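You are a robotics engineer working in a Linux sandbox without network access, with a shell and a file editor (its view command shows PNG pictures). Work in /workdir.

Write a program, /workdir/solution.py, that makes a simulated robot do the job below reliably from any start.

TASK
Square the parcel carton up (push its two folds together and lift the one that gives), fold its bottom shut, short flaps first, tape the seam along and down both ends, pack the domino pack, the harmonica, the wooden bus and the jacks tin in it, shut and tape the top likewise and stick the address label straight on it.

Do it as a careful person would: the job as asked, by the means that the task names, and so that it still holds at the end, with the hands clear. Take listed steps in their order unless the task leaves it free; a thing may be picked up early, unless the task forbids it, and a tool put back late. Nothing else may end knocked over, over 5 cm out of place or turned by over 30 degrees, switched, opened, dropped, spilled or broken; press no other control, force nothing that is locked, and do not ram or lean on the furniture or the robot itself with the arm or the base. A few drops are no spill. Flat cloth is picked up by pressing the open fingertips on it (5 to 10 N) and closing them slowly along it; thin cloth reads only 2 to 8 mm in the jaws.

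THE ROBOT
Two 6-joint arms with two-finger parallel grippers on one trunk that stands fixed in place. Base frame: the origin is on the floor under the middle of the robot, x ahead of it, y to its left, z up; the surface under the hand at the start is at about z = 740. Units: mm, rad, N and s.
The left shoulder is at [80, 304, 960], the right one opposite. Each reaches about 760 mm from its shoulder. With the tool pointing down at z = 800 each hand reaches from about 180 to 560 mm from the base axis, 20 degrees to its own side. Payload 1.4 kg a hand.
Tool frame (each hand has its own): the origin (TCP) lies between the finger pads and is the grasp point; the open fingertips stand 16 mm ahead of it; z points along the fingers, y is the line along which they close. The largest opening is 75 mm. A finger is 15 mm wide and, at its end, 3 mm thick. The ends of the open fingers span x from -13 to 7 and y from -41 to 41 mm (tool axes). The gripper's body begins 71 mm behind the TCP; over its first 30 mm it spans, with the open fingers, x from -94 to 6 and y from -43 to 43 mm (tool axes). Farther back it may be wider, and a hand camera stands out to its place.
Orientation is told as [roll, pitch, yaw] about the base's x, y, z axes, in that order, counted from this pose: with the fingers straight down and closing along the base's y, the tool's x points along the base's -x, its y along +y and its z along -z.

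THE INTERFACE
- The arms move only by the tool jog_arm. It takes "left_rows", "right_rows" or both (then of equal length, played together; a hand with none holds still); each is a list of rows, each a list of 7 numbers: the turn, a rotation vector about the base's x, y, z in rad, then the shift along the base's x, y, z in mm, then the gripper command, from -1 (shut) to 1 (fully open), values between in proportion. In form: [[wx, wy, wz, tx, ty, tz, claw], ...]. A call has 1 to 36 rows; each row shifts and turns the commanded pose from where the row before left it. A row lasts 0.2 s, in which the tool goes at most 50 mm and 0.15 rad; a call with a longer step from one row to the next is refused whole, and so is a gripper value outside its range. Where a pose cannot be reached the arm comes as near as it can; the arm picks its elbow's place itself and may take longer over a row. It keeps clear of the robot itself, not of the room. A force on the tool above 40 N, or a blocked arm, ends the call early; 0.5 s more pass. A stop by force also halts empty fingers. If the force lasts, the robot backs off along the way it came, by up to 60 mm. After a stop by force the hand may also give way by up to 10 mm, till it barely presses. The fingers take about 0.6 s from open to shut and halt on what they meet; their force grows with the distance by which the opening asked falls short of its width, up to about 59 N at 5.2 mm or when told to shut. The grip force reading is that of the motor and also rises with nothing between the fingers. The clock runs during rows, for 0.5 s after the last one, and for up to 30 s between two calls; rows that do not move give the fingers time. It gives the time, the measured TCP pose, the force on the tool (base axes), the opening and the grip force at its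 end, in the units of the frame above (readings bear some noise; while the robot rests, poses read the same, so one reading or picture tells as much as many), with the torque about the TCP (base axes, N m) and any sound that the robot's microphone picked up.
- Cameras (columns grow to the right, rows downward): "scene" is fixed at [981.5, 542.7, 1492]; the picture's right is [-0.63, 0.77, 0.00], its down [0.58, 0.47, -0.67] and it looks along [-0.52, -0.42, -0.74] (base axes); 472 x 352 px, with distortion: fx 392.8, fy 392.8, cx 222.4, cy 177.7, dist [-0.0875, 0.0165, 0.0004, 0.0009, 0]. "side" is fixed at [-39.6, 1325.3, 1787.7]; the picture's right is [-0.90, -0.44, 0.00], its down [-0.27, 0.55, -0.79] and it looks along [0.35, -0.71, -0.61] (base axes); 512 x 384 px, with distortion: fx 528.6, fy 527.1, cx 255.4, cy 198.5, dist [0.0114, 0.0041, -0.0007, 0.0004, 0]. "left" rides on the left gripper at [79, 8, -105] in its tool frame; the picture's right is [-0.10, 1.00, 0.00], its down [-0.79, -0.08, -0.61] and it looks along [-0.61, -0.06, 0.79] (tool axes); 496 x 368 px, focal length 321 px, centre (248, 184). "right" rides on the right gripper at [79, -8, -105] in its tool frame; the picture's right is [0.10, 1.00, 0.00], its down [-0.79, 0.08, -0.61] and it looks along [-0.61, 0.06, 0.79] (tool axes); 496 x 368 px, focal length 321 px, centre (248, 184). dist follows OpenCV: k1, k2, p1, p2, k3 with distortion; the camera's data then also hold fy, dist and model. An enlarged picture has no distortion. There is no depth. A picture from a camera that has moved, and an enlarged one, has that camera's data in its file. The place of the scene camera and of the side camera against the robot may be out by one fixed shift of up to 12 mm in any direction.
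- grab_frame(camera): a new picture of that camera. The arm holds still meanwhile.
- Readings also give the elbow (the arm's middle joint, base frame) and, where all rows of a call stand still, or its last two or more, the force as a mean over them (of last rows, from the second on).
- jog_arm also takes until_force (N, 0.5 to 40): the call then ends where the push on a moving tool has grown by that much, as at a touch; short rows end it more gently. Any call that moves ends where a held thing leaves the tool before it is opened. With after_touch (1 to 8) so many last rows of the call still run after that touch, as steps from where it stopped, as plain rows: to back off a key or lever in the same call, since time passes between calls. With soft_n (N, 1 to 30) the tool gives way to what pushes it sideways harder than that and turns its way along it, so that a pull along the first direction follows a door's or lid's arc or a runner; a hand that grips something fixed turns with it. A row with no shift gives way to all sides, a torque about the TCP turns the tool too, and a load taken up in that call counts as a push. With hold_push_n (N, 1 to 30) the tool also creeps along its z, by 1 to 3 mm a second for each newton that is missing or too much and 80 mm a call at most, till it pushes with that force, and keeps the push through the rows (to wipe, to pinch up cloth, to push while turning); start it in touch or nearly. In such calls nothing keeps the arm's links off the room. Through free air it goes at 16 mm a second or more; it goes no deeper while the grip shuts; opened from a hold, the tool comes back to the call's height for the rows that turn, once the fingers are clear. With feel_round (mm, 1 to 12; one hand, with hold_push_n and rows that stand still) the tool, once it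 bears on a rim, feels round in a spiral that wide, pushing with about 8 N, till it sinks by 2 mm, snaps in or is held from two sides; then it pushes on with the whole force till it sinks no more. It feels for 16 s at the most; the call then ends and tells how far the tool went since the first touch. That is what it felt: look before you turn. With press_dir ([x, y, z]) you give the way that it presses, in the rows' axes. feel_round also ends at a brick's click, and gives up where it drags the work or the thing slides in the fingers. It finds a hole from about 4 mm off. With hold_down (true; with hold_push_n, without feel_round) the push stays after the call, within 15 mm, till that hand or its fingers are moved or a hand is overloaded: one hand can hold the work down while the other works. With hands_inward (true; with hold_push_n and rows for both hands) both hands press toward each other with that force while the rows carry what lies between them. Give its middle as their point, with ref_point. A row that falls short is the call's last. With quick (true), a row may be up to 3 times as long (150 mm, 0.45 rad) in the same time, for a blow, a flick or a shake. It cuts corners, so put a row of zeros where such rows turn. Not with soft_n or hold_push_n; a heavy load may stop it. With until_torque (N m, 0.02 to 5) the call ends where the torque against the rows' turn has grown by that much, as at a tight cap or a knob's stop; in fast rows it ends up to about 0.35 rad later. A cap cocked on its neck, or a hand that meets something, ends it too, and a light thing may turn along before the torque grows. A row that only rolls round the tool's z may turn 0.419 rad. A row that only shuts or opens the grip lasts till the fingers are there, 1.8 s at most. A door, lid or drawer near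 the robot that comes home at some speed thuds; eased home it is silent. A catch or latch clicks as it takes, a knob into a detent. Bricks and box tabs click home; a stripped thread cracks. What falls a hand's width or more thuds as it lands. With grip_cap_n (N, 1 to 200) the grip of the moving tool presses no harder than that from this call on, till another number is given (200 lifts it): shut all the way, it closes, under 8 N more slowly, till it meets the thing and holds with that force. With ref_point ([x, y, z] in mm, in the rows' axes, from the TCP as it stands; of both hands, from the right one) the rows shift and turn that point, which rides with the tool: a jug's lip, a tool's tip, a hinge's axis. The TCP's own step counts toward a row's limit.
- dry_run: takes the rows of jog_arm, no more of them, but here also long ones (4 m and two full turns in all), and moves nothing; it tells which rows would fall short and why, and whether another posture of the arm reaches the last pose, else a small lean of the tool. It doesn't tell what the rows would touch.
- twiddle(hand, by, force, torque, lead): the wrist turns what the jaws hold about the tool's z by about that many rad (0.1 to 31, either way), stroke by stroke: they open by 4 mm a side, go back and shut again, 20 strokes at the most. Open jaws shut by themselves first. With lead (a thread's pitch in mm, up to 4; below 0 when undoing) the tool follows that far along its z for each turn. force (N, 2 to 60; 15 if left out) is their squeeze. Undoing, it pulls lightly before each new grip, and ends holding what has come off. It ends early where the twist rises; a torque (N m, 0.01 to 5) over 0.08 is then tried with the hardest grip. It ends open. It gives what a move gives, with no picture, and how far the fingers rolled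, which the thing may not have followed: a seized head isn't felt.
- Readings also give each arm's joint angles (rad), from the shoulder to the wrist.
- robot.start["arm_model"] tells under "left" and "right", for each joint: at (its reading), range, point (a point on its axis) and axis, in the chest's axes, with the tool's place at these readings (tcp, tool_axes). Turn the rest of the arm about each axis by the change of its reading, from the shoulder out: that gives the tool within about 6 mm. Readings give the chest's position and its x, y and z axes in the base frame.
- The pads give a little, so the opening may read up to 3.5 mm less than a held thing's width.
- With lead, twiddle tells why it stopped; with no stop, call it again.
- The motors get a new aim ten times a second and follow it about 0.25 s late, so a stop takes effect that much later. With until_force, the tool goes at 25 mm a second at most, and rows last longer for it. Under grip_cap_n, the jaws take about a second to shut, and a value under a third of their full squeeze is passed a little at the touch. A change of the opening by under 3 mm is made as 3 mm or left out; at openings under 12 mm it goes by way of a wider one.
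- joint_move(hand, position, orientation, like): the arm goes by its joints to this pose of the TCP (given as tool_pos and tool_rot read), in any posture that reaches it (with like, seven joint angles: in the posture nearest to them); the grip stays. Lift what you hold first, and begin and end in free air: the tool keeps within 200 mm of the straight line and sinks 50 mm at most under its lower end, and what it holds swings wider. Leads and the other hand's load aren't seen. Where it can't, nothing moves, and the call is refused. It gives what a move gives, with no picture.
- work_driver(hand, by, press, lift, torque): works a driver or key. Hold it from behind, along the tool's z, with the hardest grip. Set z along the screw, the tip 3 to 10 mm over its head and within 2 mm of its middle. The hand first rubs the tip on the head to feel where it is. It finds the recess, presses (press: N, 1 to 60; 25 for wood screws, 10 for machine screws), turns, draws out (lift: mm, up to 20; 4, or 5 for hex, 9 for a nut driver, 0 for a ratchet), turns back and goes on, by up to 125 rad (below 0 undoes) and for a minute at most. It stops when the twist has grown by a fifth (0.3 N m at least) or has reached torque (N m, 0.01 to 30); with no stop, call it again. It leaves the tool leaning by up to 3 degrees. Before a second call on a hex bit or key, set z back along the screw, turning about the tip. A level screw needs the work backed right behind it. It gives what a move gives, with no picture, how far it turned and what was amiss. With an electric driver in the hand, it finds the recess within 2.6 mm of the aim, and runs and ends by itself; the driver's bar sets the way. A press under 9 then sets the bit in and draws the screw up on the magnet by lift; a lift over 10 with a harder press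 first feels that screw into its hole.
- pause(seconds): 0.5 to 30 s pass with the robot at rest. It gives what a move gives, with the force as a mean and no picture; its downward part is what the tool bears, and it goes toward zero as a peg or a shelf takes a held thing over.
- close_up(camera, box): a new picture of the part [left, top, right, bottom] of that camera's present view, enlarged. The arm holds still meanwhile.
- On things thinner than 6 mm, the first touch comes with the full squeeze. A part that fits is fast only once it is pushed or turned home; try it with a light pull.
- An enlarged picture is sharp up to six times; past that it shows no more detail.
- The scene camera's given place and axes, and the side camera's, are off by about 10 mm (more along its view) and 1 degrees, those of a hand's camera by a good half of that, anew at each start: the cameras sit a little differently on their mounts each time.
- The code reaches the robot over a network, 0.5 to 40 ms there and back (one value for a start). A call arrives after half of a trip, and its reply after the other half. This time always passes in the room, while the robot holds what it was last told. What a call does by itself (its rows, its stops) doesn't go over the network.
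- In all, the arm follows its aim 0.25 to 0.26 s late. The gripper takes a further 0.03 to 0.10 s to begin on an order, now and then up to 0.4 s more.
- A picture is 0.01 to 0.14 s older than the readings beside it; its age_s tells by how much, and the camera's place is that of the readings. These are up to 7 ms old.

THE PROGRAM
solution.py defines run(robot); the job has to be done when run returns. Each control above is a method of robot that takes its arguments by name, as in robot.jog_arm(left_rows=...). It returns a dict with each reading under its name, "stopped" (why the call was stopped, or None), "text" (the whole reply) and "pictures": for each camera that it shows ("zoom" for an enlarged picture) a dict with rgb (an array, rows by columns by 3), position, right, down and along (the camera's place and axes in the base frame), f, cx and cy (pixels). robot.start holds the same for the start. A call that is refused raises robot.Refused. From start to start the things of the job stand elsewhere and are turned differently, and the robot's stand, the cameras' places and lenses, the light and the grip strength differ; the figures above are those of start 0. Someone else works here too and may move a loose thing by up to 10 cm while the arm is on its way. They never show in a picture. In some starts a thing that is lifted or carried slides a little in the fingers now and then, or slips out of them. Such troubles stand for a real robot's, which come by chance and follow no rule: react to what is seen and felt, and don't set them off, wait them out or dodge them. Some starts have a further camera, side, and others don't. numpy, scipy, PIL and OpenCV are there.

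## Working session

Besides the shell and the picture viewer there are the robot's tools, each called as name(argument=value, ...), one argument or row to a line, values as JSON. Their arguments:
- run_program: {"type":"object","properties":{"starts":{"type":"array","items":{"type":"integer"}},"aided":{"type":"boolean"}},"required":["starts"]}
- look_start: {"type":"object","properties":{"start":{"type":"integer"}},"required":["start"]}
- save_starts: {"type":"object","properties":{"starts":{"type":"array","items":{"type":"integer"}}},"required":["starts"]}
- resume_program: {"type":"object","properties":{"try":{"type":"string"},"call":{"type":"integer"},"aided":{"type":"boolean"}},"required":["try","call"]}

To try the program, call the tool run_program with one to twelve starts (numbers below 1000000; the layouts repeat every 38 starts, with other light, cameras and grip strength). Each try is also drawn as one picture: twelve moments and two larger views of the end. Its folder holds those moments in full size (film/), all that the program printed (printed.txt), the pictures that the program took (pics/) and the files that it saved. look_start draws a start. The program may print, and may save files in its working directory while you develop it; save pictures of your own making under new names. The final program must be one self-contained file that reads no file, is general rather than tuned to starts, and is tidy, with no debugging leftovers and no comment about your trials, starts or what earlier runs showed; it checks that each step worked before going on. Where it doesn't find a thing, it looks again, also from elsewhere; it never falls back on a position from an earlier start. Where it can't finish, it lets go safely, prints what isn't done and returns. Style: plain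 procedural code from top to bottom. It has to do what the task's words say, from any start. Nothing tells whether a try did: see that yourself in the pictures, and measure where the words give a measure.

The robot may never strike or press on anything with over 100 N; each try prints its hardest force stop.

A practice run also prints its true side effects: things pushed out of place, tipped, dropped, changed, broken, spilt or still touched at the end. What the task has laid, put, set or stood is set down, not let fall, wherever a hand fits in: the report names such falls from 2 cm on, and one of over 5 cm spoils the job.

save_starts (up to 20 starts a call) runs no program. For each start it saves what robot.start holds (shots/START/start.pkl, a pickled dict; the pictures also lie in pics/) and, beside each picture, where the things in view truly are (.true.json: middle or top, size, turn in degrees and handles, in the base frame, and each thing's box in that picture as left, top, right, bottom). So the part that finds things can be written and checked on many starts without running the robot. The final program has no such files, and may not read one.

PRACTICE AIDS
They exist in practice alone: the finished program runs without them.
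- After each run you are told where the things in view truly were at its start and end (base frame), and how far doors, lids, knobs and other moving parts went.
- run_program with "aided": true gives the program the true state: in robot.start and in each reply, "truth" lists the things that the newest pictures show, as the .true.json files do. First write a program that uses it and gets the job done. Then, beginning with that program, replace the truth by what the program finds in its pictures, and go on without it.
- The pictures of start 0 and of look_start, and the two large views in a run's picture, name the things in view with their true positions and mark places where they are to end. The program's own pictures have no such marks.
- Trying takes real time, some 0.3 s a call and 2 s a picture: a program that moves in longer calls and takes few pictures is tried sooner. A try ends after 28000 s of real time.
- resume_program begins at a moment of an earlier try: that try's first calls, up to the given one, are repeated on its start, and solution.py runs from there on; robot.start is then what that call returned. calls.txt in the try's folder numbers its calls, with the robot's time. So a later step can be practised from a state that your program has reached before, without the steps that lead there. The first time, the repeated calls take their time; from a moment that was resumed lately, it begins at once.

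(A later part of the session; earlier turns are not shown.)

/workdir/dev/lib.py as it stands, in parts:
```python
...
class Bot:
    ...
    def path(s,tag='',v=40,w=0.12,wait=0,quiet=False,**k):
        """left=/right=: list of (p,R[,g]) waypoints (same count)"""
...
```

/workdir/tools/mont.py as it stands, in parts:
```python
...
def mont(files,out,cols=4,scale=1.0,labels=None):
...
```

```bash
cd /workdir; cat src/p9_run.py; cat src/p1_core.py
```

```text
# ---------------------------------------------------------------- the job

def begin(robot):
    state.update(robot=robot, reading=robot.start, heard="", aim={}, mount={}, colour={}, items={},
                 opening={hand: FULL_OPENING for hand in HANDS}, errors={hand: np.zeros(15) for hand in HANDS},
                 load={hand: np.zeros((0, 4)) for hand in HANDS}, holding=dict.fromkeys(HANDS),
                 solids={"table": [(vec(500, 0, 800), np.eye(3), vec(400, 800, 70)),
                                   (vec(700, 0, 900), np.eye(3), vec(110, 500, 200))]})
    state["gun shift"] = 0
    resync(*HANDS)


def furnish(flat, gun, label):
    """Note what stands on the table; all beyond the board's far edge and its left end is kept clear of."""
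    x, y, _ = state["board"]
    state["solids"] = {"table": [(vec(x + 200, y, 640), np.eye(3), vec(410, 900, 100)), *board_solid(*state["board"])],
                       "beyond": [(vec(x + 356, y, 857), rot(Y * 0.38), vec(60, 300, 190)),
                                  (vec(x, y + 660, 760), np.eye(3), vec(200, 140, 25))]}
    note_flat(flat)
    note_gun(gun)
    note_label(label)


def survey():
    """Calibrate on the board, and find the flat carton, the tape gun and the label."""
    views = [snapshot(hand) for hand in HANDS]
    for q in SURVEY:
        travel_joints({hand: vec(*q) for hand in HANDS})
        views += [snapshot(hand) for hand in HANDS]
    views, board, flat, misfits = calibrate(views)
    report("survey", views, (board, flat), np.median(misfits))
    require(len(misfits) > 300 and np.median(misfits) < 1.5, "the board and the flat carton cannot be made out")
    views = [dict(view, free=unhidden(view)) for view in views]
    learn_colours(views, flat_solid(*flat), board_solid(*board))
    state.update(board=board, solids={})
    furnish(flat, see_gun([view for view in views if view["hand"] == "right"])[0],
            see_label([view for view in views if view["hand"] == "left"])[0])


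def clear_board():
    """Find the things that are to be packed, and move those that lie where the carton is handled."""
    for hand in HANDS:
        find_items(hand, [name for name in PACKING if PACKING[name][0] == hand])
    for name in PACKING:
        balls = as_balls(state["solids"][name], (np.zeros(3), np.eye(3)))
        if (np.abs(balls[:, 1] - state["board"][1]) - balls[:, 3]).min() < 195:
            take_item(name)
            set_aside(name)


def place_flat():
    x, y, _ = state["board"]
    for _ in range(3):
        flat = see_flat()
        if room_to_raise(flat) > 7:
            return
        slide_flat(max((vec(max(x, 450) + ahead, y + aside, yaw) for ahead in (0, 15) for aside in (-10, 0, 10, 20)
                        for yaw in (-0.2, -0.1, 0)), key=room_to_raise))


def raise_tube():
    if state["carton"][1][3] < 0.25:
        place_flat()
    if state["carton"][1][3] < 1.05:
        lift_fold()
        require(see_carton(shear=0.15)[3] > 1.05, "the fold has not stayed up")


def stand_tube():
    if state["carton"][0] == "lying":
        stand_up()
        see_carton(shear=0.1)
    require(state["carton"][0] == "on flaps", "the carton has not stood up")


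def square_tube():
    true_up(np.radians(132), np.radians(91))
    require(abs(see_carton(shear=0.08)[3] - SQUARE) < 0.11, "the carton is not square")


def shut_short_flaps():
    if abs(wrap(state["carton"][1][2] - SQUARE, np.pi)) > 0.15 or norm(carton_place()[:2] - work_place(SQUARE)[:2]) > 35:
        turn_carton(work_place(SQUARE))
        see_carton()
        require(abs(wrap(state["carton"][1][2] - SQUARE, np.pi)) < 0.15, "the carton has not turned")
    fold_short_flaps(148)
    require(see_carton(short=0.2)[4:6].min() > 0.4, "a short flap still stands up")
    expect_carton(shear=SQUARE, short=SQUARE)
    state["seen"] = state["carton"]


def turn_for_taping():
    in_hand = gun_in_hand(gun_tilt(handy_place(state["gun"])))
    goal = aim = taping_place(in_hand)
    for _ in range(3):
        turn_carton(aim)
        see_carton()
        report("taping room", [], goal * vec(1, 1, 100), room_to_tape(carton_place(), in_hand, 6))
        if room_to_tape(carton_place(), in_hand, 6) > 0:
            return
        aim = aim + np.clip(goal - carton_place(), vec(-10, -10, -0.06), vec(10, 10, 0.06)) / 2
    require(room_to_tape(carton_place(), in_hand) > -5, "the ends of the seam are out of reach")


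def shut_long_flaps():
    for hand in HANDS[::-1]:
        fold_long_flap(hand)
        require(see_carton(long=0.2)[4 + hinges("long")[hand][2]] > 0.6, "a long flap has not folded")


def tape():
    in_hand = gun_in_hand(gun_tilt(handy_place(state["gun"])))
    require(room_to_tape(carton_place(), in_hand) > -12, "the ends of the seam are out of reach")
    in_one_piece = tape_seam()
    see_carton(long=0.15)
    require(seam_taped() and in_one_piece, "the seam is not taped from end to end")
    expect_carton(long=SQUARE)


def turn_up():
    if state["carton"][0] == "on flaps":
        turn_over()
        see_carton(long=0.1)
    require(state["carton"][0] == "on bottom", "the carton has not turned over")


def seek_lost(name):
    """Find a thing that has slipped; what fell over the carton and is not on the table lies in the carton."""
    place = state["items"][name][:2]
    if not succeeds(f"find the {name} on the table", lambda: find_items(PACKING[name][0], [name], [place])):
        require(norm(place - carton_place()[:2]) < 130, f"the {name} is lost")
        print(f"The {name} has fallen into the carton.")
        del state["items"][name], state["solids"][name]


def pack(name):
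    if state.pop("lost", None) == name:
        seek_lost(name)
    if name not in state["items"]:
        return
    if reach_to_pack(carton_place()) < 0.15:
        turn_carton(packing_place())
        see_carton()
    if take_item(name)[2]:
        set_aside(name)
        take_item(name)
    put_in(name)
    see_carton()


def label():
    if "label laid" not in state:
        take_label()
        lay_label()
    press_label(*see_laid_label())
    skew = np.degrees(see_laid_label()[1] - lid_spot()[1])
    print(f"The label lies {abs(skew):.0f} degrees off the seam's line.")


STEPS = (("look the table over", survey), ("clear the board", clear_board),
         ("raise the fold", raise_tube), ("stand the carton up", stand_tube), ("square the carton", square_tube),
         ("fold the bottom's short flaps", shut_short_flaps), ("turn the carton for taping", turn_for_taping),
         ("fold the bottom's long flaps", shut_long_flaps), ("tape the bottom", tape), ("turn the carton over", turn_up),
         *((f"pack the {name}", lambda name=name: pack(name)) for name in PACKING),
         ("fold the top's short flaps", shut_short_flaps), ("turn the carton for taping again", turn_for_taping),
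         ("fold the top's long flaps", shut_long_flaps), ("tape the top", tape), ("stick the label on", label),
         ("put the tape gun back in its place", restore_gun), ("take the hands away", lambda: park(*HANDS)))


def note_loss(hand):
    """Note about where a thing has fallen that is no longer in the fingers."""
    name, place = state["holding"][hand], tip_place(hand)[:2]
    let_go(hand)
    print(f"The {name} has slipped from the fingers.")
    if name == "gun":
        note_gun(vec(*place, state["gun"][2]))
    else:
        note_item(name, vec(*place, 0))
        state["lost"] = name


def draw_back(hand):
    """Let go of the carton and take the hand out of the work."""
    pose = tool_pose(hand)
    if state["holding"][hand] not in (None, "label"):
        grip([hand], 0, 8)
        if jaw_width(hand) < 10:
            note_loss(hand)
    if not state["holding"][hand]:
        grip([hand], max(jaw_width(hand), 30))
    first = backed_off(pose, 40) if state["carton"][0] == "lying" else raised(pose, 55)
    move({hand: [within_reach(hand, first), within_reach(hand, raised(backed_off(pose, 40), 70))]}, 20)
    resync(hand)


def put_down(hand):
    name = state["holding"][hand]
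    if name in PACKING:
        set_aside(name)
    elif name:
        put_gun_back() if name == "gun" else put_label_back()
    park(hand)


def succeeds(what, action):
    try:
        action()
    except (RuntimeError, ValueError, state["robot"].Refused) as trouble:
        print(f"Could not {what}: {trouble}")
        return False
    return True


def achieved(what, step):
    """Try a step up to three times; after each mishap the hands are freed and the carton is measured anew."""
    for _ in range(3):
        if succeeds(what, step):
            return True
        if "carton" in state:
            doubt_carton()
        for remedy in (draw_back, put_down):
            for hand in HANDS:
                succeeds(f"free the {hand} hand", lambda: remedy(hand))
        if "carton" in state and "label laid" not in state:
            succeeds("find the carton", lambda: see_carton(0.1, 0.1, 0.2))
    return False


def run(robot):
    begin(robot)
    for number, (what, step) in enumerate(STEPS):
        if not achieved(what, step):
            print("Not done:", ", ".join(what for what, _ in STEPS[number:]))
            return
    print("The parcel is packed, taped and labelled.")
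"""Square up a flat parcel carton, tape its bottom, pack it, tape its top and label it.

Units are mm, rad and N. A pose is (position, rotation matrix) of a tool. The program first
calibrates both arms and their cameras on the packing board; from then on all poses are true ones
in the frame of that calibration, and only move() and tool_pose() deal with the robot's own figures.
A solid is a list of boxes, each (middle, axes, half sizes).
A step that cannot go on raises RuntimeError.
"""
import re

import cv2
import numpy as np

X, Y, Z = np.eye(3)
HANDS = ("left", "right")
SIDE = {"left": 1, "right": -1}
OTHER = {"left": "right", "right": "left"}

state = {}


def require(condition, complaint):
    if not condition:
        raise RuntimeError(complaint)


# ---------------------------------------------------------------- geometry

def vec(*values):
    return np.array(values, float)


def norm(v):
    return float(np.linalg.norm(v))


def unit(v):
    return v / norm(v)


def level(v):
    return v * vec(1, 1, 0)


def cross(a, b):
    return vec(a[1] * b[2] - a[2] * b[1], a[2] * b[0] - a[0] * b[2], a[0] * b[1] - a[1] * b[0])


def rot(w):
    """Rotation matrix of a rotation vector."""
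    return cv2.Rodrigues(np.asarray(w, float))[0]


def rotvec(R):
    return cv2.Rodrigues(R)[0].ravel()


def axes(x, y, z):
    return np.column_stack([x, y, z])


def heading(angle):
    return vec(np.cos(angle), np.sin(angle), 0)


def azimuth(v):
    return float(np.arctan2(v[1], v[0]))


def wrap(angle, period=2 * np.pi):
    return (angle + period / 2) % period - period / 2


def drum(middle, R, radius, half_height):
    """A cylinder along the third axis of R, as a solid."""
    half = vec(0.985 * radius, 0.264 * radius, half_height)
    return [(middle, R @ rot(Z * k * np.pi / 6), half) for k in range(6)]


def stack(solid):
    return [np.array(part) for part in zip(*solid)]


def distances(points, boxes):
    """Signed distance of each point to the nearest of the stacked boxes."""
    middles, Rs, halves = boxes
    beyond = np.abs((points[None] - middles[:, None]) @ Rs) - halves[:, None]
    outside = np.sqrt((np.maximum(beyond, 0) ** 2).sum(2))
    return (outside + np.minimum(beyond.max(2), 0)).min(0)


def least_squares(misfit, x, prior, spread, tolerance, rounds=4):
    """Gauss-Newton fit with a Gaussian prior, in which misfits beyond the tolerance count little."""
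    for _ in range(rounds):
        r = misfit(x)
        J = np.column_stack([(misfit(x + 1e-3 * step) - r) * 1e3 for step in np.diag(spread)])
        change = np.zeros(len(x))
        for _ in range(6):
            weight = 1 / (1 + ((r + J @ change) / tolerance) ** 2) / 9
            normal = J.T @ (J * weight[:, None]) + np.eye(len(x))
            change = -np.linalg.solve(normal, J.T @ (weight * r) + (x - prior) / spread)
        x = x + change * spread
        if np.abs(change).max() < 0.01:
            break
    return x


# ---------------------------------------------------------------- the arms

DOWN = np.diag([-1.0, 1, -1])
TIP = vec(0, 0, 16)
FULL_OPENING = 75
BASE = {hand: vec(60, 300 * SIDE[hand], 960) for hand in HANDS}
SHOULDER, UPPER_ARM, WRIST = 20, 264, 74
FOREARM, FOREARM_BEND = np.hypot(245, 60), np.arctan2(60, 245)
WRIST_TO_TOOL = vec(44, 0, 166.3)
JOINT_LOW = vec(-2.583, -1.536, 0.035, -1.536, 0.035, -2.059)
JOINT_HIGH = vec(3.019, 2.059, 3.054, 1.536, 3.107, 2.059)
SERVO_STIFFNESS = vec(250, 220, 220, 11, 12, 9.5)           # N m per rad
LINK_GIVE = np.radians([0, 0.05, 0.07, 0.4, 0.4, 0.4])      # rad per N m, unseen by the motors
LINK_WEIGHTS = vec(0, 6, 12, 4, 4, 7)


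def joints_for(hand, p, R):
    """Joint angles that give a pose, and how far they are from the nearest limit."""
    wrist = p - R @ WRIST_TO_TOOL - BASE[hand]
    swing = azimuth(wrist)
    out, fingers = heading(swing), R[:, 2]
    pitch = (np.arctan2(fingers @ out, fingers[2]) + 1) % (2 * np.pi) - 1
    lean = np.arcsin(np.clip(fingers @ cross(Z, out), -1, 1))
    r = wrist @ out - SHOULDER - WRIST * np.sin(pitch)
    h = wrist[2] - WRIST * np.cos(pitch)
    stretch = (r * r + h * h - UPPER_ARM ** 2 - FOREARM ** 2) / (2 * UPPER_ARM * FOREARM)
    bend = np.arccos(np.clip(stretch, -1, 1))
    shoulder = np.arctan2(r, h) - np.arctan2(FOREARM * np.sin(bend), UPPER_ARM + FOREARM * np.cos(bend))
    elbow = bend + FOREARM_BEND
    roll = azimuth((rot(Z * swing) @ rot(Y * (pitch - np.pi)) @ rot(X * lean) @ DOWN).T @ R[:, 0])
    s = SIDE[hand]
    q = vec(-s * swing, shoulder, elbow, pitch - shoulder - elbow, np.pi / 2 + s * lean, -s * roll)
    return q, min((q - JOINT_LOW).min(), (JOINT_HIGH - q).min(), bend - 0.25 - max(stretch - 1, 0))


def arm_at(hand, q):
    """The tool's pose at these joint angles, with a point on each joint's axis and these axes."""
    s = SIDE[hand]
    swing, pitch = -s * q[0], q[1] + q[2] + q[3]
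    out = heading(swing)
    points = [BASE[hand], BASE[hand] + SHOULDER * out]
    for length, slope in ((UPPER_ARM, q[1]), (FOREARM, q[1] + q[2] - FOREARM_BEND), (WRIST, pitch)):
        points.append(points[-1] + length * (out * np.sin(slope) + Z * np.cos(slope)))
    pitched = rot(Z * swing) @ rot(Y * (pitch - np.pi))
    R = pitched @ rot(X * s * (q[4] - np.pi / 2)) @ DOWN @ rot(Z * -s * q[5])
    across = pitched[:, 1]
    directions = np.array([-s * Z, across, across, across, s * pitched[:, 0], -s * R[:, 2]])
    return points[4] + R @ WRIST_TO_TOOL, R, np.array(points + points[4:]), directions


def weight_torques(hand, q):
    """Torque of the arm's own weight about each joint, in N m."""
    p, R, points, directions = arm_at(hand, q)
    middles = np.vstack([(points[:3] + points[1:4]) / 2, points[3:5], p + R @ vec(-40, 0, -95)])
    weights = np.cumsum(LINK_WEIGHTS[::-1])[::-1]
    moments = np.cumsum((middles * LINK_WEIGHTS[:, None])[::-1], 0)[::-1] - points * weights[:, None]
    return (moments[:, 0] * directions[:, 1] - moments[:, 1] * directions[:, 0]) / 1000


def corrected(hand, q, torques, errors):
    """True pose at the read joint angles; errors holds six joint offsets, then the base's shift."""
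    p, R = arm_at(hand, q + errors[:6] + LINK_GIVE * torques)[:2]
    return p + errors[6:9], R


def read_pose(hand):
    roll, pitch, yaw = state["reading"][hand + "_tool_rot"]
    return vec(*state["reading"][hand + "_tool_pos"]), rot(Z * yaw) @ rot(Y * pitch) @ rot(X * roll) @ DOWN


def true_pose(hand, pose):
    q = joints_for(hand, *pose)[0]
    return corrected(hand, q, weight_torques(hand, q), state["errors"][hand])


def tool_pose(hand):
    return true_pose(hand, read_pose(hand))


def tip_place(hand):
    p, R = tool_pose(hand)
    return p + R @ TIP


def motor_joints(hand, pose):
    """The joint readings at which the tool truly has this pose, and their margin to the limits."""
    errors = state["errors"][hand]
    q, margin = joints_for(hand, pose[0] - errors[6:9], pose[1])
    q = q - errors[:6] - LINK_GIVE * weight_torques(hand, q)
    return q, min(margin + 0.03, (q - JOINT_LOW).min(), (JOINT_HIGH - q).min())


def placing(point, R, at=TIP):
    """The pose with rotation R that has the tool's point `at` on the given point."""
    return point - R @ at, R


def raised(pose, by):
    return pose[0] + Z * by, pose[1]


def backed_off(pose, by):
    return pose[0] - by * pose[1][:, 2], pose[1]


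def pushing(hand, pose, force, at=TIP):
    """The pose to ask of the soft arm so that, held up at `pose`, its point `at` exerts the force."""
    shift = state["errors"][hand][6:9]
    q = joints_for(hand, pose[0] - shift, pose[1])[0]
    p, R, points, directions = arm_at(hand, q)
    torques = (np.cross(p + R @ at - points, force) * directions).sum(1) / 1000
    p, R = arm_at(hand, q + torques / SERVO_STIFFNESS)[:2]
    return p + shift, R


def within_reach(hand, pose, margin=0.1):
    """The same fingertip place, with the fingers turned as little as the reach needs."""
    tip = pose[0] + pose[1] @ TIP
    out = unit(level(tip - BASE[hand]))
    for angle in np.arange(0, 1.3, 0.03):
        for axis in (cross(out, Z), out / 2, -out / 2, Z / 2, -Z / 2):
            eased = placing(tip, rot(axis * angle) @ pose[1])
            if motor_joints(hand, eased)[1] >= margin:
                return eased
    return pose


# ---------------------------------------------------------------- keeping clear

FINGER_LEVELS = ((15, -5, 3), (9, -11, 4), (2, -17, 5.5), (-6, -25, 7), (-14, -32, 10),
                 (-24, -41, 14), (-36, -53, 19), (-48, -72, 25), (-57, -94, 25))     # z, least x, thickness
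TRUNK = stack([(vec(0, 0, 827), np.eye(3), vec(151, 425, 28)), (vec(0, 0, 400), np.eye(3), vec(90, 90, 400))])
PARKED = vec(-0.3, -0.05, 1.55, 1.3, np.pi / 2, 0)
UPWARD = vec(0, -0.25, -0.55, 0.6, 0, 0)                     # a change of joint angles that lifts the hand
HAND_HULL = vec([-38, 0, -71, 85], [-17, 0, 18, 45], [88, 0, -122, 25])     # what the robot keeps off its trunk


def hand_balls(hand, opening):
    """The gripper and its camera as balls (x, y, z, radius) in the tool's frame."""
    balls = []
    for z, least, thickness in FINGER_LEVELS:
        r = thickness / 2
        for x in np.linspace(least + r, 6 - r, 2 + int((6 - least) / (thickness + 6))):
            balls += [(x, s * (opening / 2 + r), z, r) for s in (-1, 1)]
    balls += [(x, y, -79, 13) for x in np.linspace(-83, -5, 4) for y in np.linspace(-34, 34, 4)]
    balls += [(-44, 0, z, 30) for z in (-115, -140, -165)] + [(-85, 0, -113, 14)]
    balls += [(x, 6 * SIDE[hand], -127, 9) for x in (0, 20, 40, 60)] + [(88, 8 * SIDE[hand], -122, 23)]
    return np.array(balls, float)


def as_balls(solid, pose):
    """A solid that is held, as balls in the frame of the tool's pose."""
    balls = []
    for middle, R, half in solid:
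        radius = max(half.min(), 6)
        spots = [np.linspace(-1, 1, 1 + int(1.2 * h / radius - 0.5)) * max(h - radius, 0) for h in half]
        balls += [(*(middle + R @ spot - pose[0]) @ pose[1], 1.1 * radius)
                  for spot in np.stack(np.meshgrid(*spots), -1).reshape(-1, 3)]
    return np.array(balls)


def tool_balls(hand):
    return np.vstack([hand_balls(hand, max(state["opening"][hand], jaw_width(hand))), state["load"][hand]])


def arm_balls(hand, q, tool):
    """The whole arm at the read joint angles as balls; the first eight are its shoulder and upper arm."""
    errors = state["errors"][hand]
    p, R, points, directions = arm_at(hand, q + errors[:6])
    shoulder, elbow, wrist, last = points[1:5]
    motor = directions[4] * SIDE[hand]
    links = [(*(points[0] - Z * drop), 48) for drop in (0, 40)]
    links += [(*(shoulder + (elbow - shoulder) * f), 42) for f in np.linspace(0, 1, 6)]
    links += [(*(elbow + (wrist - elbow) * f), 37) for f in np.linspace(0.17, 1, 6)]
    links += [(*(last + motor * d), 30) for d in (25, 50)] + [(*((wrist + last) / 2 + motor * 30), 32)]
    balls = np.vstack([links, np.column_stack([p + tool[:, :3] @ R.T, tool[:, 3]])])
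    balls[:, :3] += errors[6:9]
    return balls


def present_joints(hand):
    return joints_for(hand, *read_pose(hand))[0]


def balls_gap(a, b):
    squares = (a[:, :3] ** 2).sum(1)[:, None] + (b[:, :3] ** 2).sum(1) - 2 * a[:, :3] @ b[:, :3].T
    return float((np.sqrt(np.maximum(squares, 0)) - a[:, 3:] - b[:, 3]).min())


def obstacles(skip=()):
    return stack([box for name, solid in state["solids"].items() if name not in skip for box in solid])


def own_room(hand, q, balls):
    """Free room between an arm and the robot's own trunk and shoulder, of which the robot keeps wide."""
    p, R = arm_at(hand, q)[:2]
    hull = np.vstack([balls[14:], np.column_stack([p + HAND_HULL[:, :3] @ R.T, HAND_HULL[:, 3]])])
    return min((distances(hull[:, :3], TRUNK) - hull[:, 3]).min(), balls_gap(balls[17:], balls[:8]) - 8)


def clearance(hand, q, tool, boxes, other=None):
    """Free room round an arm at these joint angles."""
    balls = arm_balls(hand, q, tool)
    room = min((distances(balls[4:, :3], boxes) - balls[4:, 3]).min(), own_room(hand, q, balls))
    return room if other is None else min(room, 0.6 * balls_gap(balls, other) - 8)


# ---------------------------------------------------------------- moving

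def command(name, **arguments):
    reply = getattr(state["robot"], name)(**arguments)
    if "left_tool_pos" in reply:
        state["reading"] = reply
    return reply


def resync(*hands):
    """Take a resting, untouched tool's place as the place that it was last sent to."""
    for hand in hands:
        state["aim"][hand] = read_pose(hand)


def play(stations, speed, spin, wait=0, patience=4, **options):
    """Send the hands through stations (position, rotation, opening) given in the robot's own figures.

    A station that proves just out of reach is left out. True if a touch ended the move."""
    rows, aims, legs = {hand: [] for hand in stations}, {hand: [state["aim"][hand]] for hand in stations}, []
    for number, leg in enumerate(zip(*stations.values())):
        steps = {hand: (rotvec(R @ aims[hand][-1][1].T), p - aims[hand][-1][0], opening)
                 for hand, (p, R, opening) in zip(stations, leg)}
        count = int(max(max(norm(w) / spin, norm(d) / speed) for w, d, _ in steps.values())) + 1
        legs += [number] * count
        for hand, (w, d, opening) in steps.items():
            p, R = aims[hand][-1]
            rows[hand] += [[*(w / count), *(d / count), min(2 * opening / FULL_OPENING - 1, 1)]] * count
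            aims[hand] += [(p + d * k / count, rot(w * k / count) @ R) for k in range(1, count + 1)]
    legs += legs[-1:] * wait
    for hand in stations:
        rows[hand] += [[0] * 6 + rows[hand][-1][6:]] * wait
        aims[hand] += aims[hand][-1:] * wait
        state["opening"][hand] = stations[hand][-1][2]
    for first in range(0, len(legs), 36):
        batch = {hand + "_rows": np.array(rows[hand][first:first + 36]).tolist() for hand in stations}
        reply = command("jog_arm", **batch, **options)
        state["heard"] += " ".join(re.findall(r"heard:.*", reply["text"]))
        if reply["stopped"]:
            resync(*stations)
            require("until_force" in options, reply["stopped"])
            return True
        short = re.search(r"out of reach.*?\(row (\d+)", reply["text"])
        done = min(first + (int(short[1]) if short else 36), len(legs))
        state["aim"].update({hand: aims[hand][done] for hand in stations})
        if short and patience and legs[done - 1] < legs[-1]:
            rest = {hand: path[legs[done - 1] + 1:] for hand, path in stations.items()}
            return play(rest, speed, spin, wait, patience - 1, **options)
        if short:
            require(all(norm(read_pose(hand)[0] - aims[hand][-1][0]) < 25 for hand in stations), "a pose is out of reach")
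            break
    return False


def move(paths, speed=40, spin=0.12, wait=0, opening=None, slack=0.1, **options):
    """Move hands along lists of true poses, each with an optional opening. True if a touch ended it."""
    stations = {}
    for hand, path in paths.items():
        stations[hand] = []
        width = state["opening"][hand] if opening is None else opening
        for pose in path:
            q, margin = motor_joints(hand, pose)
            require(margin > -slack, f"the {hand} hand cannot reach {pose[0].round()}")
            width = pose[2] if len(pose) > 2 else width
            stations[hand].append((*arm_at(hand, np.clip(q, JOINT_LOW + 0.01, JOINT_HIGH - 0.01))[:2], width))
    return play(stations, speed, spin, wait, **options)


def shift(hand, by, speed=40, **options):
    p, R = state["aim"][hand]
    return play({hand: [(p + by, R, state["opening"][hand])]}, speed, 0.12, **options)


def grip(hands, opening, wait=4, **options):
    play({hand: [(*state["aim"][hand], opening)] for hand in hands}, 40, 0.12, wait, **options)


def jaw_width(hand):
    return state["reading"][hand + "_grip_width"]


def pick_up(hand, name, pose):
    """Note that the hand has taken a thing while at this pose."""
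    state["holding"][hand], state["load"][hand] = name, as_balls(state["solids"].pop(name), pose)


def let_go(hand):
    state["holding"][hand], state["load"][hand] = None, np.zeros((0, 4))


def joint_line(a, b):
    """Joint angles from a (left out) to b, close enough together to be checked and followed."""
    count = int(np.abs((b - a) * vec(500, 450, 400, 280, 220, 130)).sum() / 35) + 1
    return [a + (b - a) * k / count for k in range(1, count + 1)]


def find_route(hand, start, goal, other, skip, margin):
    """A way through joint space that keeps clear, by as few and as slight detours as will do."""
    boxes, tool = obstacles(skip), tool_balls(hand)
    ends = [(arm_at(hand, q)[0], clearance(hand, q, tool, boxes, other) - 2) for q in (start, goal)]
    least = min(joints_for(hand, *arm_at(hand, start)[:2])[1], 0) - 0.05
    if ends[1][1] < -4:
        return None

    def is_clear(q):
        p, R = arm_at(hand, q)[:2]
        needed = min([margin] + [room + 0.15 * max(norm(p - end) - 20, 0) for end, room in ends])
        return clearance(hand, q, tool, boxes, other) >= needed and joints_for(hand, p, R)[1] > least

    chance = np.random.default_rng(0)
    for attempt in range(1500):
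        detours = (chance.normal(size=(2, 6)) * 0.4 * chance.random() + chance.random((2, 1)) * UPWARD) * min(attempt / 60, 1)
        shares = vec(0, 1) + chance.random(2) ** 2 * vec(0.4, -0.4)
        vias = [start + (goal - start) * share + detour for share, detour in zip(shares, detours)]
        stops = [start, *np.clip(vias, JOINT_LOW + 0.15, JOINT_HIGH - 0.15), goal] if attempt else [start, goal]
        route = [q for a, b in zip(stops, stops[1:]) for q in joint_line(a, b)]
        if all(map(is_clear, route[::-4] + route)):
            return route
    return None


def travel_joints(goals, speed=45, skip=(), margin=18):
    """Take the hands to these joint angles through free air: together if they can, else in turn."""
    for order in (list(goals), list(goals)[::-1]):
        places, routes = {hand: present_joints(hand) for hand in HANDS}, {}
        for hand in order:
            other = arm_balls(OTHER[hand], places[OTHER[hand]], tool_balls(OTHER[hand]))
            routes[hand] = find_route(hand, places[hand], goals[hand], other, skip, margin)
            places[hand] = goals[hand]
        if all(routes.values()):
            break
    else:
        require(len(goals) == 2, f"there is no free way for the {hand} hand")
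        for hand in HANDS:
            travel_joints({hand: PARKED}, speed, skip, margin)
        for hand in HANDS:
            travel_joints({hand: goals[hand]}, speed, skip, margin)
        return
    longest = max(map(len, routes.values()))
    even = {hand: [route[(k + 1) * len(route) // longest - 1 if (k + 1) * len(route) >= longest else 0]
                   for k in range(longest)] for hand, route in routes.items()}
    tools = {hand: tool_balls(hand) for hand in HANDS}
    together = len(goals) == 2 and all(
        balls_gap(*(arm_balls(hand, even[hand][k], tools[hand]) for hand in HANDS)) > 45 for k in range(longest))
    for group in [even] if together else [{hand: routes[hand]} for hand in order]:
        play({hand: [(*arm_at(hand, q)[:2], state["opening"][hand]) for q in route]
              for hand, route in group.items()}, speed, speed / 320, wait=1)
    resync(*goals)


def travel(goals, opening=None, **options):
    """Take the hands to these true poses through free air."""
    joints = {}
    for hand, pose in goals.items():
        joints[hand], margin = motor_joints(hand, pose)
        require(margin > 0, f"the {hand} hand cannot reach {pose[0].round()}")
        if opening is not None:
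            state["opening"][hand] = opening
    travel_joints(joints, **options)


def park(*hands):
    for hand in hands:
        if norm(present_joints(hand) - PARKED) > 0.2:
            travel_joints({hand: PARKED})


def settle(goals, speed=20):
    """Move to true poses in free air, then make up for what the soft joints have left."""
    for _ in range(2):
        move({hand: [pose] for hand, pose in goals.items()}, speed)
        resync(*goals)


def room_for(hand, pose, boxes, opening):
    """How well a pose can be taken: the free room round the arm, less where a joint nears its limit."""
    q, margin = motor_joints(hand, pose)
    if margin < 0.03:
        return -100
    return min(clearance(hand, q, hand_balls(hand, opening), boxes), 150 * margin)
```

```bash
cd /workdir; cat tools/zs.py; ls runs | tail -15; for s in 93 94 95 76 79 99 102 103 104; do echo $s $(ls runs/097_start$s | grep z_); done; cat dev/dbg.py
```

```text
"""python tools/zs.py RUN_startS cam cols width calls..."""
import sys;sys.path.insert(0,'/workdir/tools');import cv2;from mont import mont
d,cam,cols,w=sys.argv[1:5];ims=[cv2.imread(f'/workdir/runs/{d}/z_{cam}_{int(n):03d}.png') for n in sys.argv[5:]]
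mont([cv2.resize(i,(int(w),int(w)*3//4),interpolation=cv2.INTER_AREA) for i in ims],'/workdir/v/a.png',int(cols),1,sys.argv[5:])
096_start97
096_start98
096_start99
097_start100
097_start101
097_start102
097_start103
097_start104
097_start76
097_start79
097_start90
097_start93
097_start94
097_start95
097_start99
93 z_scene_175.png z_scene_379.png z_side_175.png z_side_379.png
94 z_scene_178.png z_scene_393.png z_side_178.png z_side_393.png
95 z_scene_185.png z_scene_376.png z_side_185.png z_side_376.png
76 z_scene_226.png z_scene_436.png z_side_226.png z_side_436.png
79 z_scene_184.png z_scene_438.png z_side_184.png z_side_438.png
99 z_scene_183.png z_scene_372.png z_side_183.png z_side_372.png
102 z_scene_170.png z_scene_371.png z_side_170.png z_side_371.png
103 z_scene_168.png z_scene_420.png z_side_168.png z_side_420.png
104 z_scene_168.png z_scene_361.png z_side_168.png z_side_361.png
"""dev run: steps with checkpoints, reports against the truth"""
import os,sys,traceback
from drv import *
import lib
class Fake: pass
def true_carton(T):
    b=Fake();b.s={'truth':list(T.values())}
    c,R,th=lib.cfit(b,(),quiet=True);return c,R,th,b.now
def overlay(G,v,solids,col=(0,255,255)):
    im=np.ascontiguousarray(v['rgb'][...,::-1].clip(0,255).astype('u1'))
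    for s in solids:
        for m,R,h in s:
            P=m+(G['CORNERS']*h)@R.T;px,d=G['project'](v,P)
            if d.min()<15: continue
            for a in range(8):
                for k in(1,2,4):
                    if not a&k: cv2.line(im,tuple((px[a]*8).astype(int)),tuple((px[a+k]*8).astype(int)),col,1,cv2.LINE_AA,3)
    return im
def slim(v): return dict({k:x for k,x in v.items() if k not in('tints','warmth','free')},rgb=cv2.imencode('.png',v['rgb'].astype('u1'))[1])
def fat(G,v):
    v=dict(v,rgb=cv2.imdecode(v['rgb'],1).astype('f4'));return dict(v,free=G['unhidden'](v))
def main(robot,stop=None,patch=None):
    G=load();S=G['state'];D=dict(n=0,T={},all={},k=0,t=time.time(),c=time.process_time());L=open('log.txt','w');os.makedirs('ck',exist_ok=True);os.makedirs('rep',exist_ok=True)
    def log(*a): print(*a,file=L,flush=True)
    def command(name,**kw):
        r=getattr(robot,name)(**kw);D['n']+=1
        if 'left_tool_pos' in r: S['reading']=r
        if name=='jog_arm':
            D['T']={};h=[l for l in r['text'].split('\n') if 'heard' in l or 'out of reach' in l]
            log('  [%d] %s'%(D['n'],''.join(k[0] for k in kw if 'rows' in k)),*['%s %s F%s w%.1f'%(k[0],G['tip_place'](k).round(),np.round(r[k+'_force']),r[k+'_grip_width']) for k in G['HANDS'] if k+'_rows' in kw],r['stopped'] or '',*[x[:150] for x in h])
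        else:
            D['T'].update({t['name']:t for t in r.get('truth') or []});D['all'].update(D['T'])
        return r
    def report(tag,views,found,q):
        D['k']+=1;T=D['T'];o=''
        if tag=='carton': D['st'],found=found
        pickle.dump(dict(tag=tag,st=D.get('st'),views=[slim(v) for v in views],found=found,q=q,T=T,all=D['all'],state={k:v for k,v in S.items() if k not in('robot','reading','views')}),open('rep/%03d_%s.pkl'%(D['n'],tag.replace(' ','_')),'wb'))
        try: o=compare(G,tag,found,T,D['all'])
        except Exception as e: o='no truth '+repr(e)[:40] if T else str(np.round(found,2))
        log('[%d] %s q%.2f %s'%(D['n'],tag,q,o))
        if tag=='seam' and G.get('ENDS'): zoom(robot,G,G['carton_frame'](*S['carton'])[0]+G['Z']*20,D['n'],170)
        if tag=='roller' and G.get('ZOOM'): zoom(robot,G,found[0]+found[1]*G['ZOOM'],D['n'])
    def say(*a):
        t=' '.join(map(str,a));tb=sys.exc_info()[2];print('[%d]'%D['n'],t[:130])
        log('!! [%d]'%D['n'],t[:400],*(['%s:%d'%(f.name,f.lineno) for f in traceback.extract_tb(tb)[1:]] if tb else []))
    G.update(print=say,command=command,report=report,log=log,D=D);first=0
    if robot.start['time_s']>1:
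        key=lambda r:np.r_[r['left_tool_pos'],r['right_tool_pos'],r['time_s']*.02,r['left_grip_width'],r['right_grip_width']]
        best=min((np.abs(pickle.load(open(f,'rb'))-key(robot.start)).sum(),-os.path.getmtime(f),f) for f in glob.glob('/workdir/runs/*/ck/*.key'))
        st,first,d=pickle.load(open(best[2][:-3]+'pkl','rb'));S.update({"gun shift":0});S.update(st,robot=robot,reading=robot.start);D.update(n=d['n'],all=d['all']);log('resumed',best[2],'%.1f'%best[0])
        names=[s[0] for s in G['STEPS']];first=names.index(first)
    else: G['begin'](robot)
    if patch: patch(G)
    for name,step in G['STEPS'][first:]:
        r=S['reading'];f='ck/%03d'%D['n']
        pickle.dump(({k:v for k,v in S.items() if k not in('robot','reading','views')},name,D),open(f+'.pkl','wb'))
        pickle.dump(np.r_[r['left_tool_pos'],r['right_tool_pos'],r['time_s']*.02,r['left_grip_width'],r['right_grip_width']],open(f+'.key','wb'))
        log('=== [%d] %s  t=%.0f real=%.0f cpu=%.0f'%(D['n'],name,r['time_s'],time.time()-D['t'],time.process_time()-D['c']))
        if stop and stop in name: print('stopped before',name);break
        try:
            if not G['achieved'](name,step): print('FAILED',name);break
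        except Exception as e:
            log(traceback.format_exc()[-900:]);print('CRASH',name,repr(e)[:150]);break
    else: log('=== [%d] end t=%.0f real=%.0f cpu=%.0f'%(D['n'],S['reading']['time_s'],time.time()-D['t'],time.process_time()-D['c']))
def zoom(robot,G,p,n,half=130):
    for cam in('scene','side'):
        try:
            if cam not in G.setdefault('CAMS',{}): G['CAMS'][cam]=robot.grab_frame(camera=cam)['pictures'][cam]
            c=G['CAMS'][cam];d=p-np.array(c['position']);z=d@c['along'];u=c['cx']+c['f']*(d@c['right'])/z;v=c['cy']+c['f']*(d@c['down'])/z;h=c['f']*half/z
            r=robot.close_up(camera=cam,box=[int(u-h),int(v-h*.75),int(u+h),int(v+h*.75)]);cv2.imwrite('z_%s_%03d.png'%(cam,n),r['pictures']['zoom']['rgb'][...,::-1])
        except robot.Refused: pass
def compare(G,tag,found,T,ALL):
    S=G['state'];deg=np.degrees;wrap=G['wrap']
    if tag in('seam','hanging label'): return str(np.round(np.array(found)*(100 if tag=='seam' else [1,1,57.3,100,100])))
    if tag=='taping room': return str(found)
    if tag=='survey': return 'board %s flat %s'%(found[0],found[1])
    g=gauge(G,ALL,S['board']);P=lambda c:g(dict(centre=c,yaw=0))[0];dy=g(dict(centre=[0,0,0],yaw=0))[1]
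    if tag=='flat':
        c,y=g(T['parcel carton']);y+=np.pi/2;c=c-G['rot'](G['Z']*y)@G['Y']*75
        return 'at %s %.1f err %s %.1f'%(found[:2],deg(found[2]),found[:2]-c[:2],deg(found[2]-y))
    if tag=='carton':
        c,R,th,now=true_carton(T);c=P(c);st=G['D']['st'];m=G['carton_frame'](st,found)[0];y=np.arctan2(R[1,0],R[0,0])+dy
        end='top' if st=='on bottom' else 'bottom'
        Qc=G['rot'](G['Z']*wrap(y,np.pi));ins=[(n[:3],((P(t['centre'])-c)@Qc).round().astype(int).tolist(),int(wrap(t['yaw']-deg(y),180)),t['tilt']) for n,t in T.items() if (n in G['ITEMS'] or n=='address label') and np.linalg.norm((P(t['centre'])-c)[:2])<120]
        return (str(ins).replace(' ','')+' ' if ins else '')+'%s %s %.1f sh %.1f fl %s | err %s %.1f wz %.2f TRUE sh %.1f fl %s'%(st,found[:2],deg(found[2]),deg(found[3]),deg(found[4:]).round(),m-c,deg(wrap(found[2]-y,np.pi)),R[2,2],deg(th or 0),[round(now.get(n+' '+end+' flap',-99)) for n in('left','right','back','front')])
    name={'gun':'red tape gun','label':'address label'}.get(tag,tag)
    if name in T:
        c,y=g(T[name]);return 'at %s %.1f err %s %.1f tilt %d'%(found[:2],deg(found[2]),found[:2]-c[:2],deg(wrap(found[2]-y-(tag=='label')*np.pi/2,np.pi)),T[name]['tilt'])
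    if tag=='held gun':
        t=T['red tape gun'];p,R=G['tool_pose']('right');m,Q=S['in hand'];c=P(t['centre']);h=P(t['handles'][0])
        return '%s err centre %s handle %s tilt %.1f'%(found[:3],p+R@m-c,p+R@(m+Q@lib.A(-93.5,-17.3,0))-h,deg(np.arccos((R@Q)[2,2]))-t['tilt'])
    if tag.startswith('held '):
        t=T[tag[5:]];m,Q,_=found[0];return 'err %s tilt %.0f/%d'%(m-P(t['centre']),deg(np.arccos(min(1,Q[2,2]))),t['tilt'])
    if tag=='roller':
        top,near=found;p,R=G['tool_pose']('right');m,Q=S['in hand'];d=p+R@(m+Q@G['ROLLER'])-top;Rg=R@Q
        return 'along %.1f side %.1f up %.1f psi %.2f roll %.2f yaw %.2f'%(d@near,d@np.cross(G['Z'],near),d[2],np.arctan2(-Rg[:,0]@near,-Rg[2,0]),Rg[2,2],Rg[:,2]@near)
    return str(np.round(found,2))
```

```bash
cd /workdir; cat > tools/zm.py <<'E'
"""python tools/zm.py cam cols width RUN_startS...  -> all z_ pictures of these runs"""
import sys,glob;sys.path.insert(0,'/workdir/tools');import cv2;from mont import mont
cam,cols,w=sys.argv[1:4];ims=[];lab=[]
for d in sys.argv[4:]:
    for f in sorted(glob.glob(f'/workdir/runs/{d}/z_{cam}_*.png')):
        ims.append(cv2.resize(cv2.imread(f),(int(w),int(w)*3//4),interpolation=cv2.INTER_AREA));lab.append(d.split('start')[1]+'/'+f[-7:-4])
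mont(ims,'/workdir/v/a.png',int(cols),1,lab)
E
python3 tools/zm.py scene 4 250 097_start93 097_start95 097_start76 097_start79 097_start99 097_start103 097_start104 097_start102; cp v/a.png v/b.png; python3 tools/zm.py side 4 250 097_start93 097_start95 097_start76 097_start79 097_start99 097_start103 097_start104 097_start102
```

```text
(no output)
```

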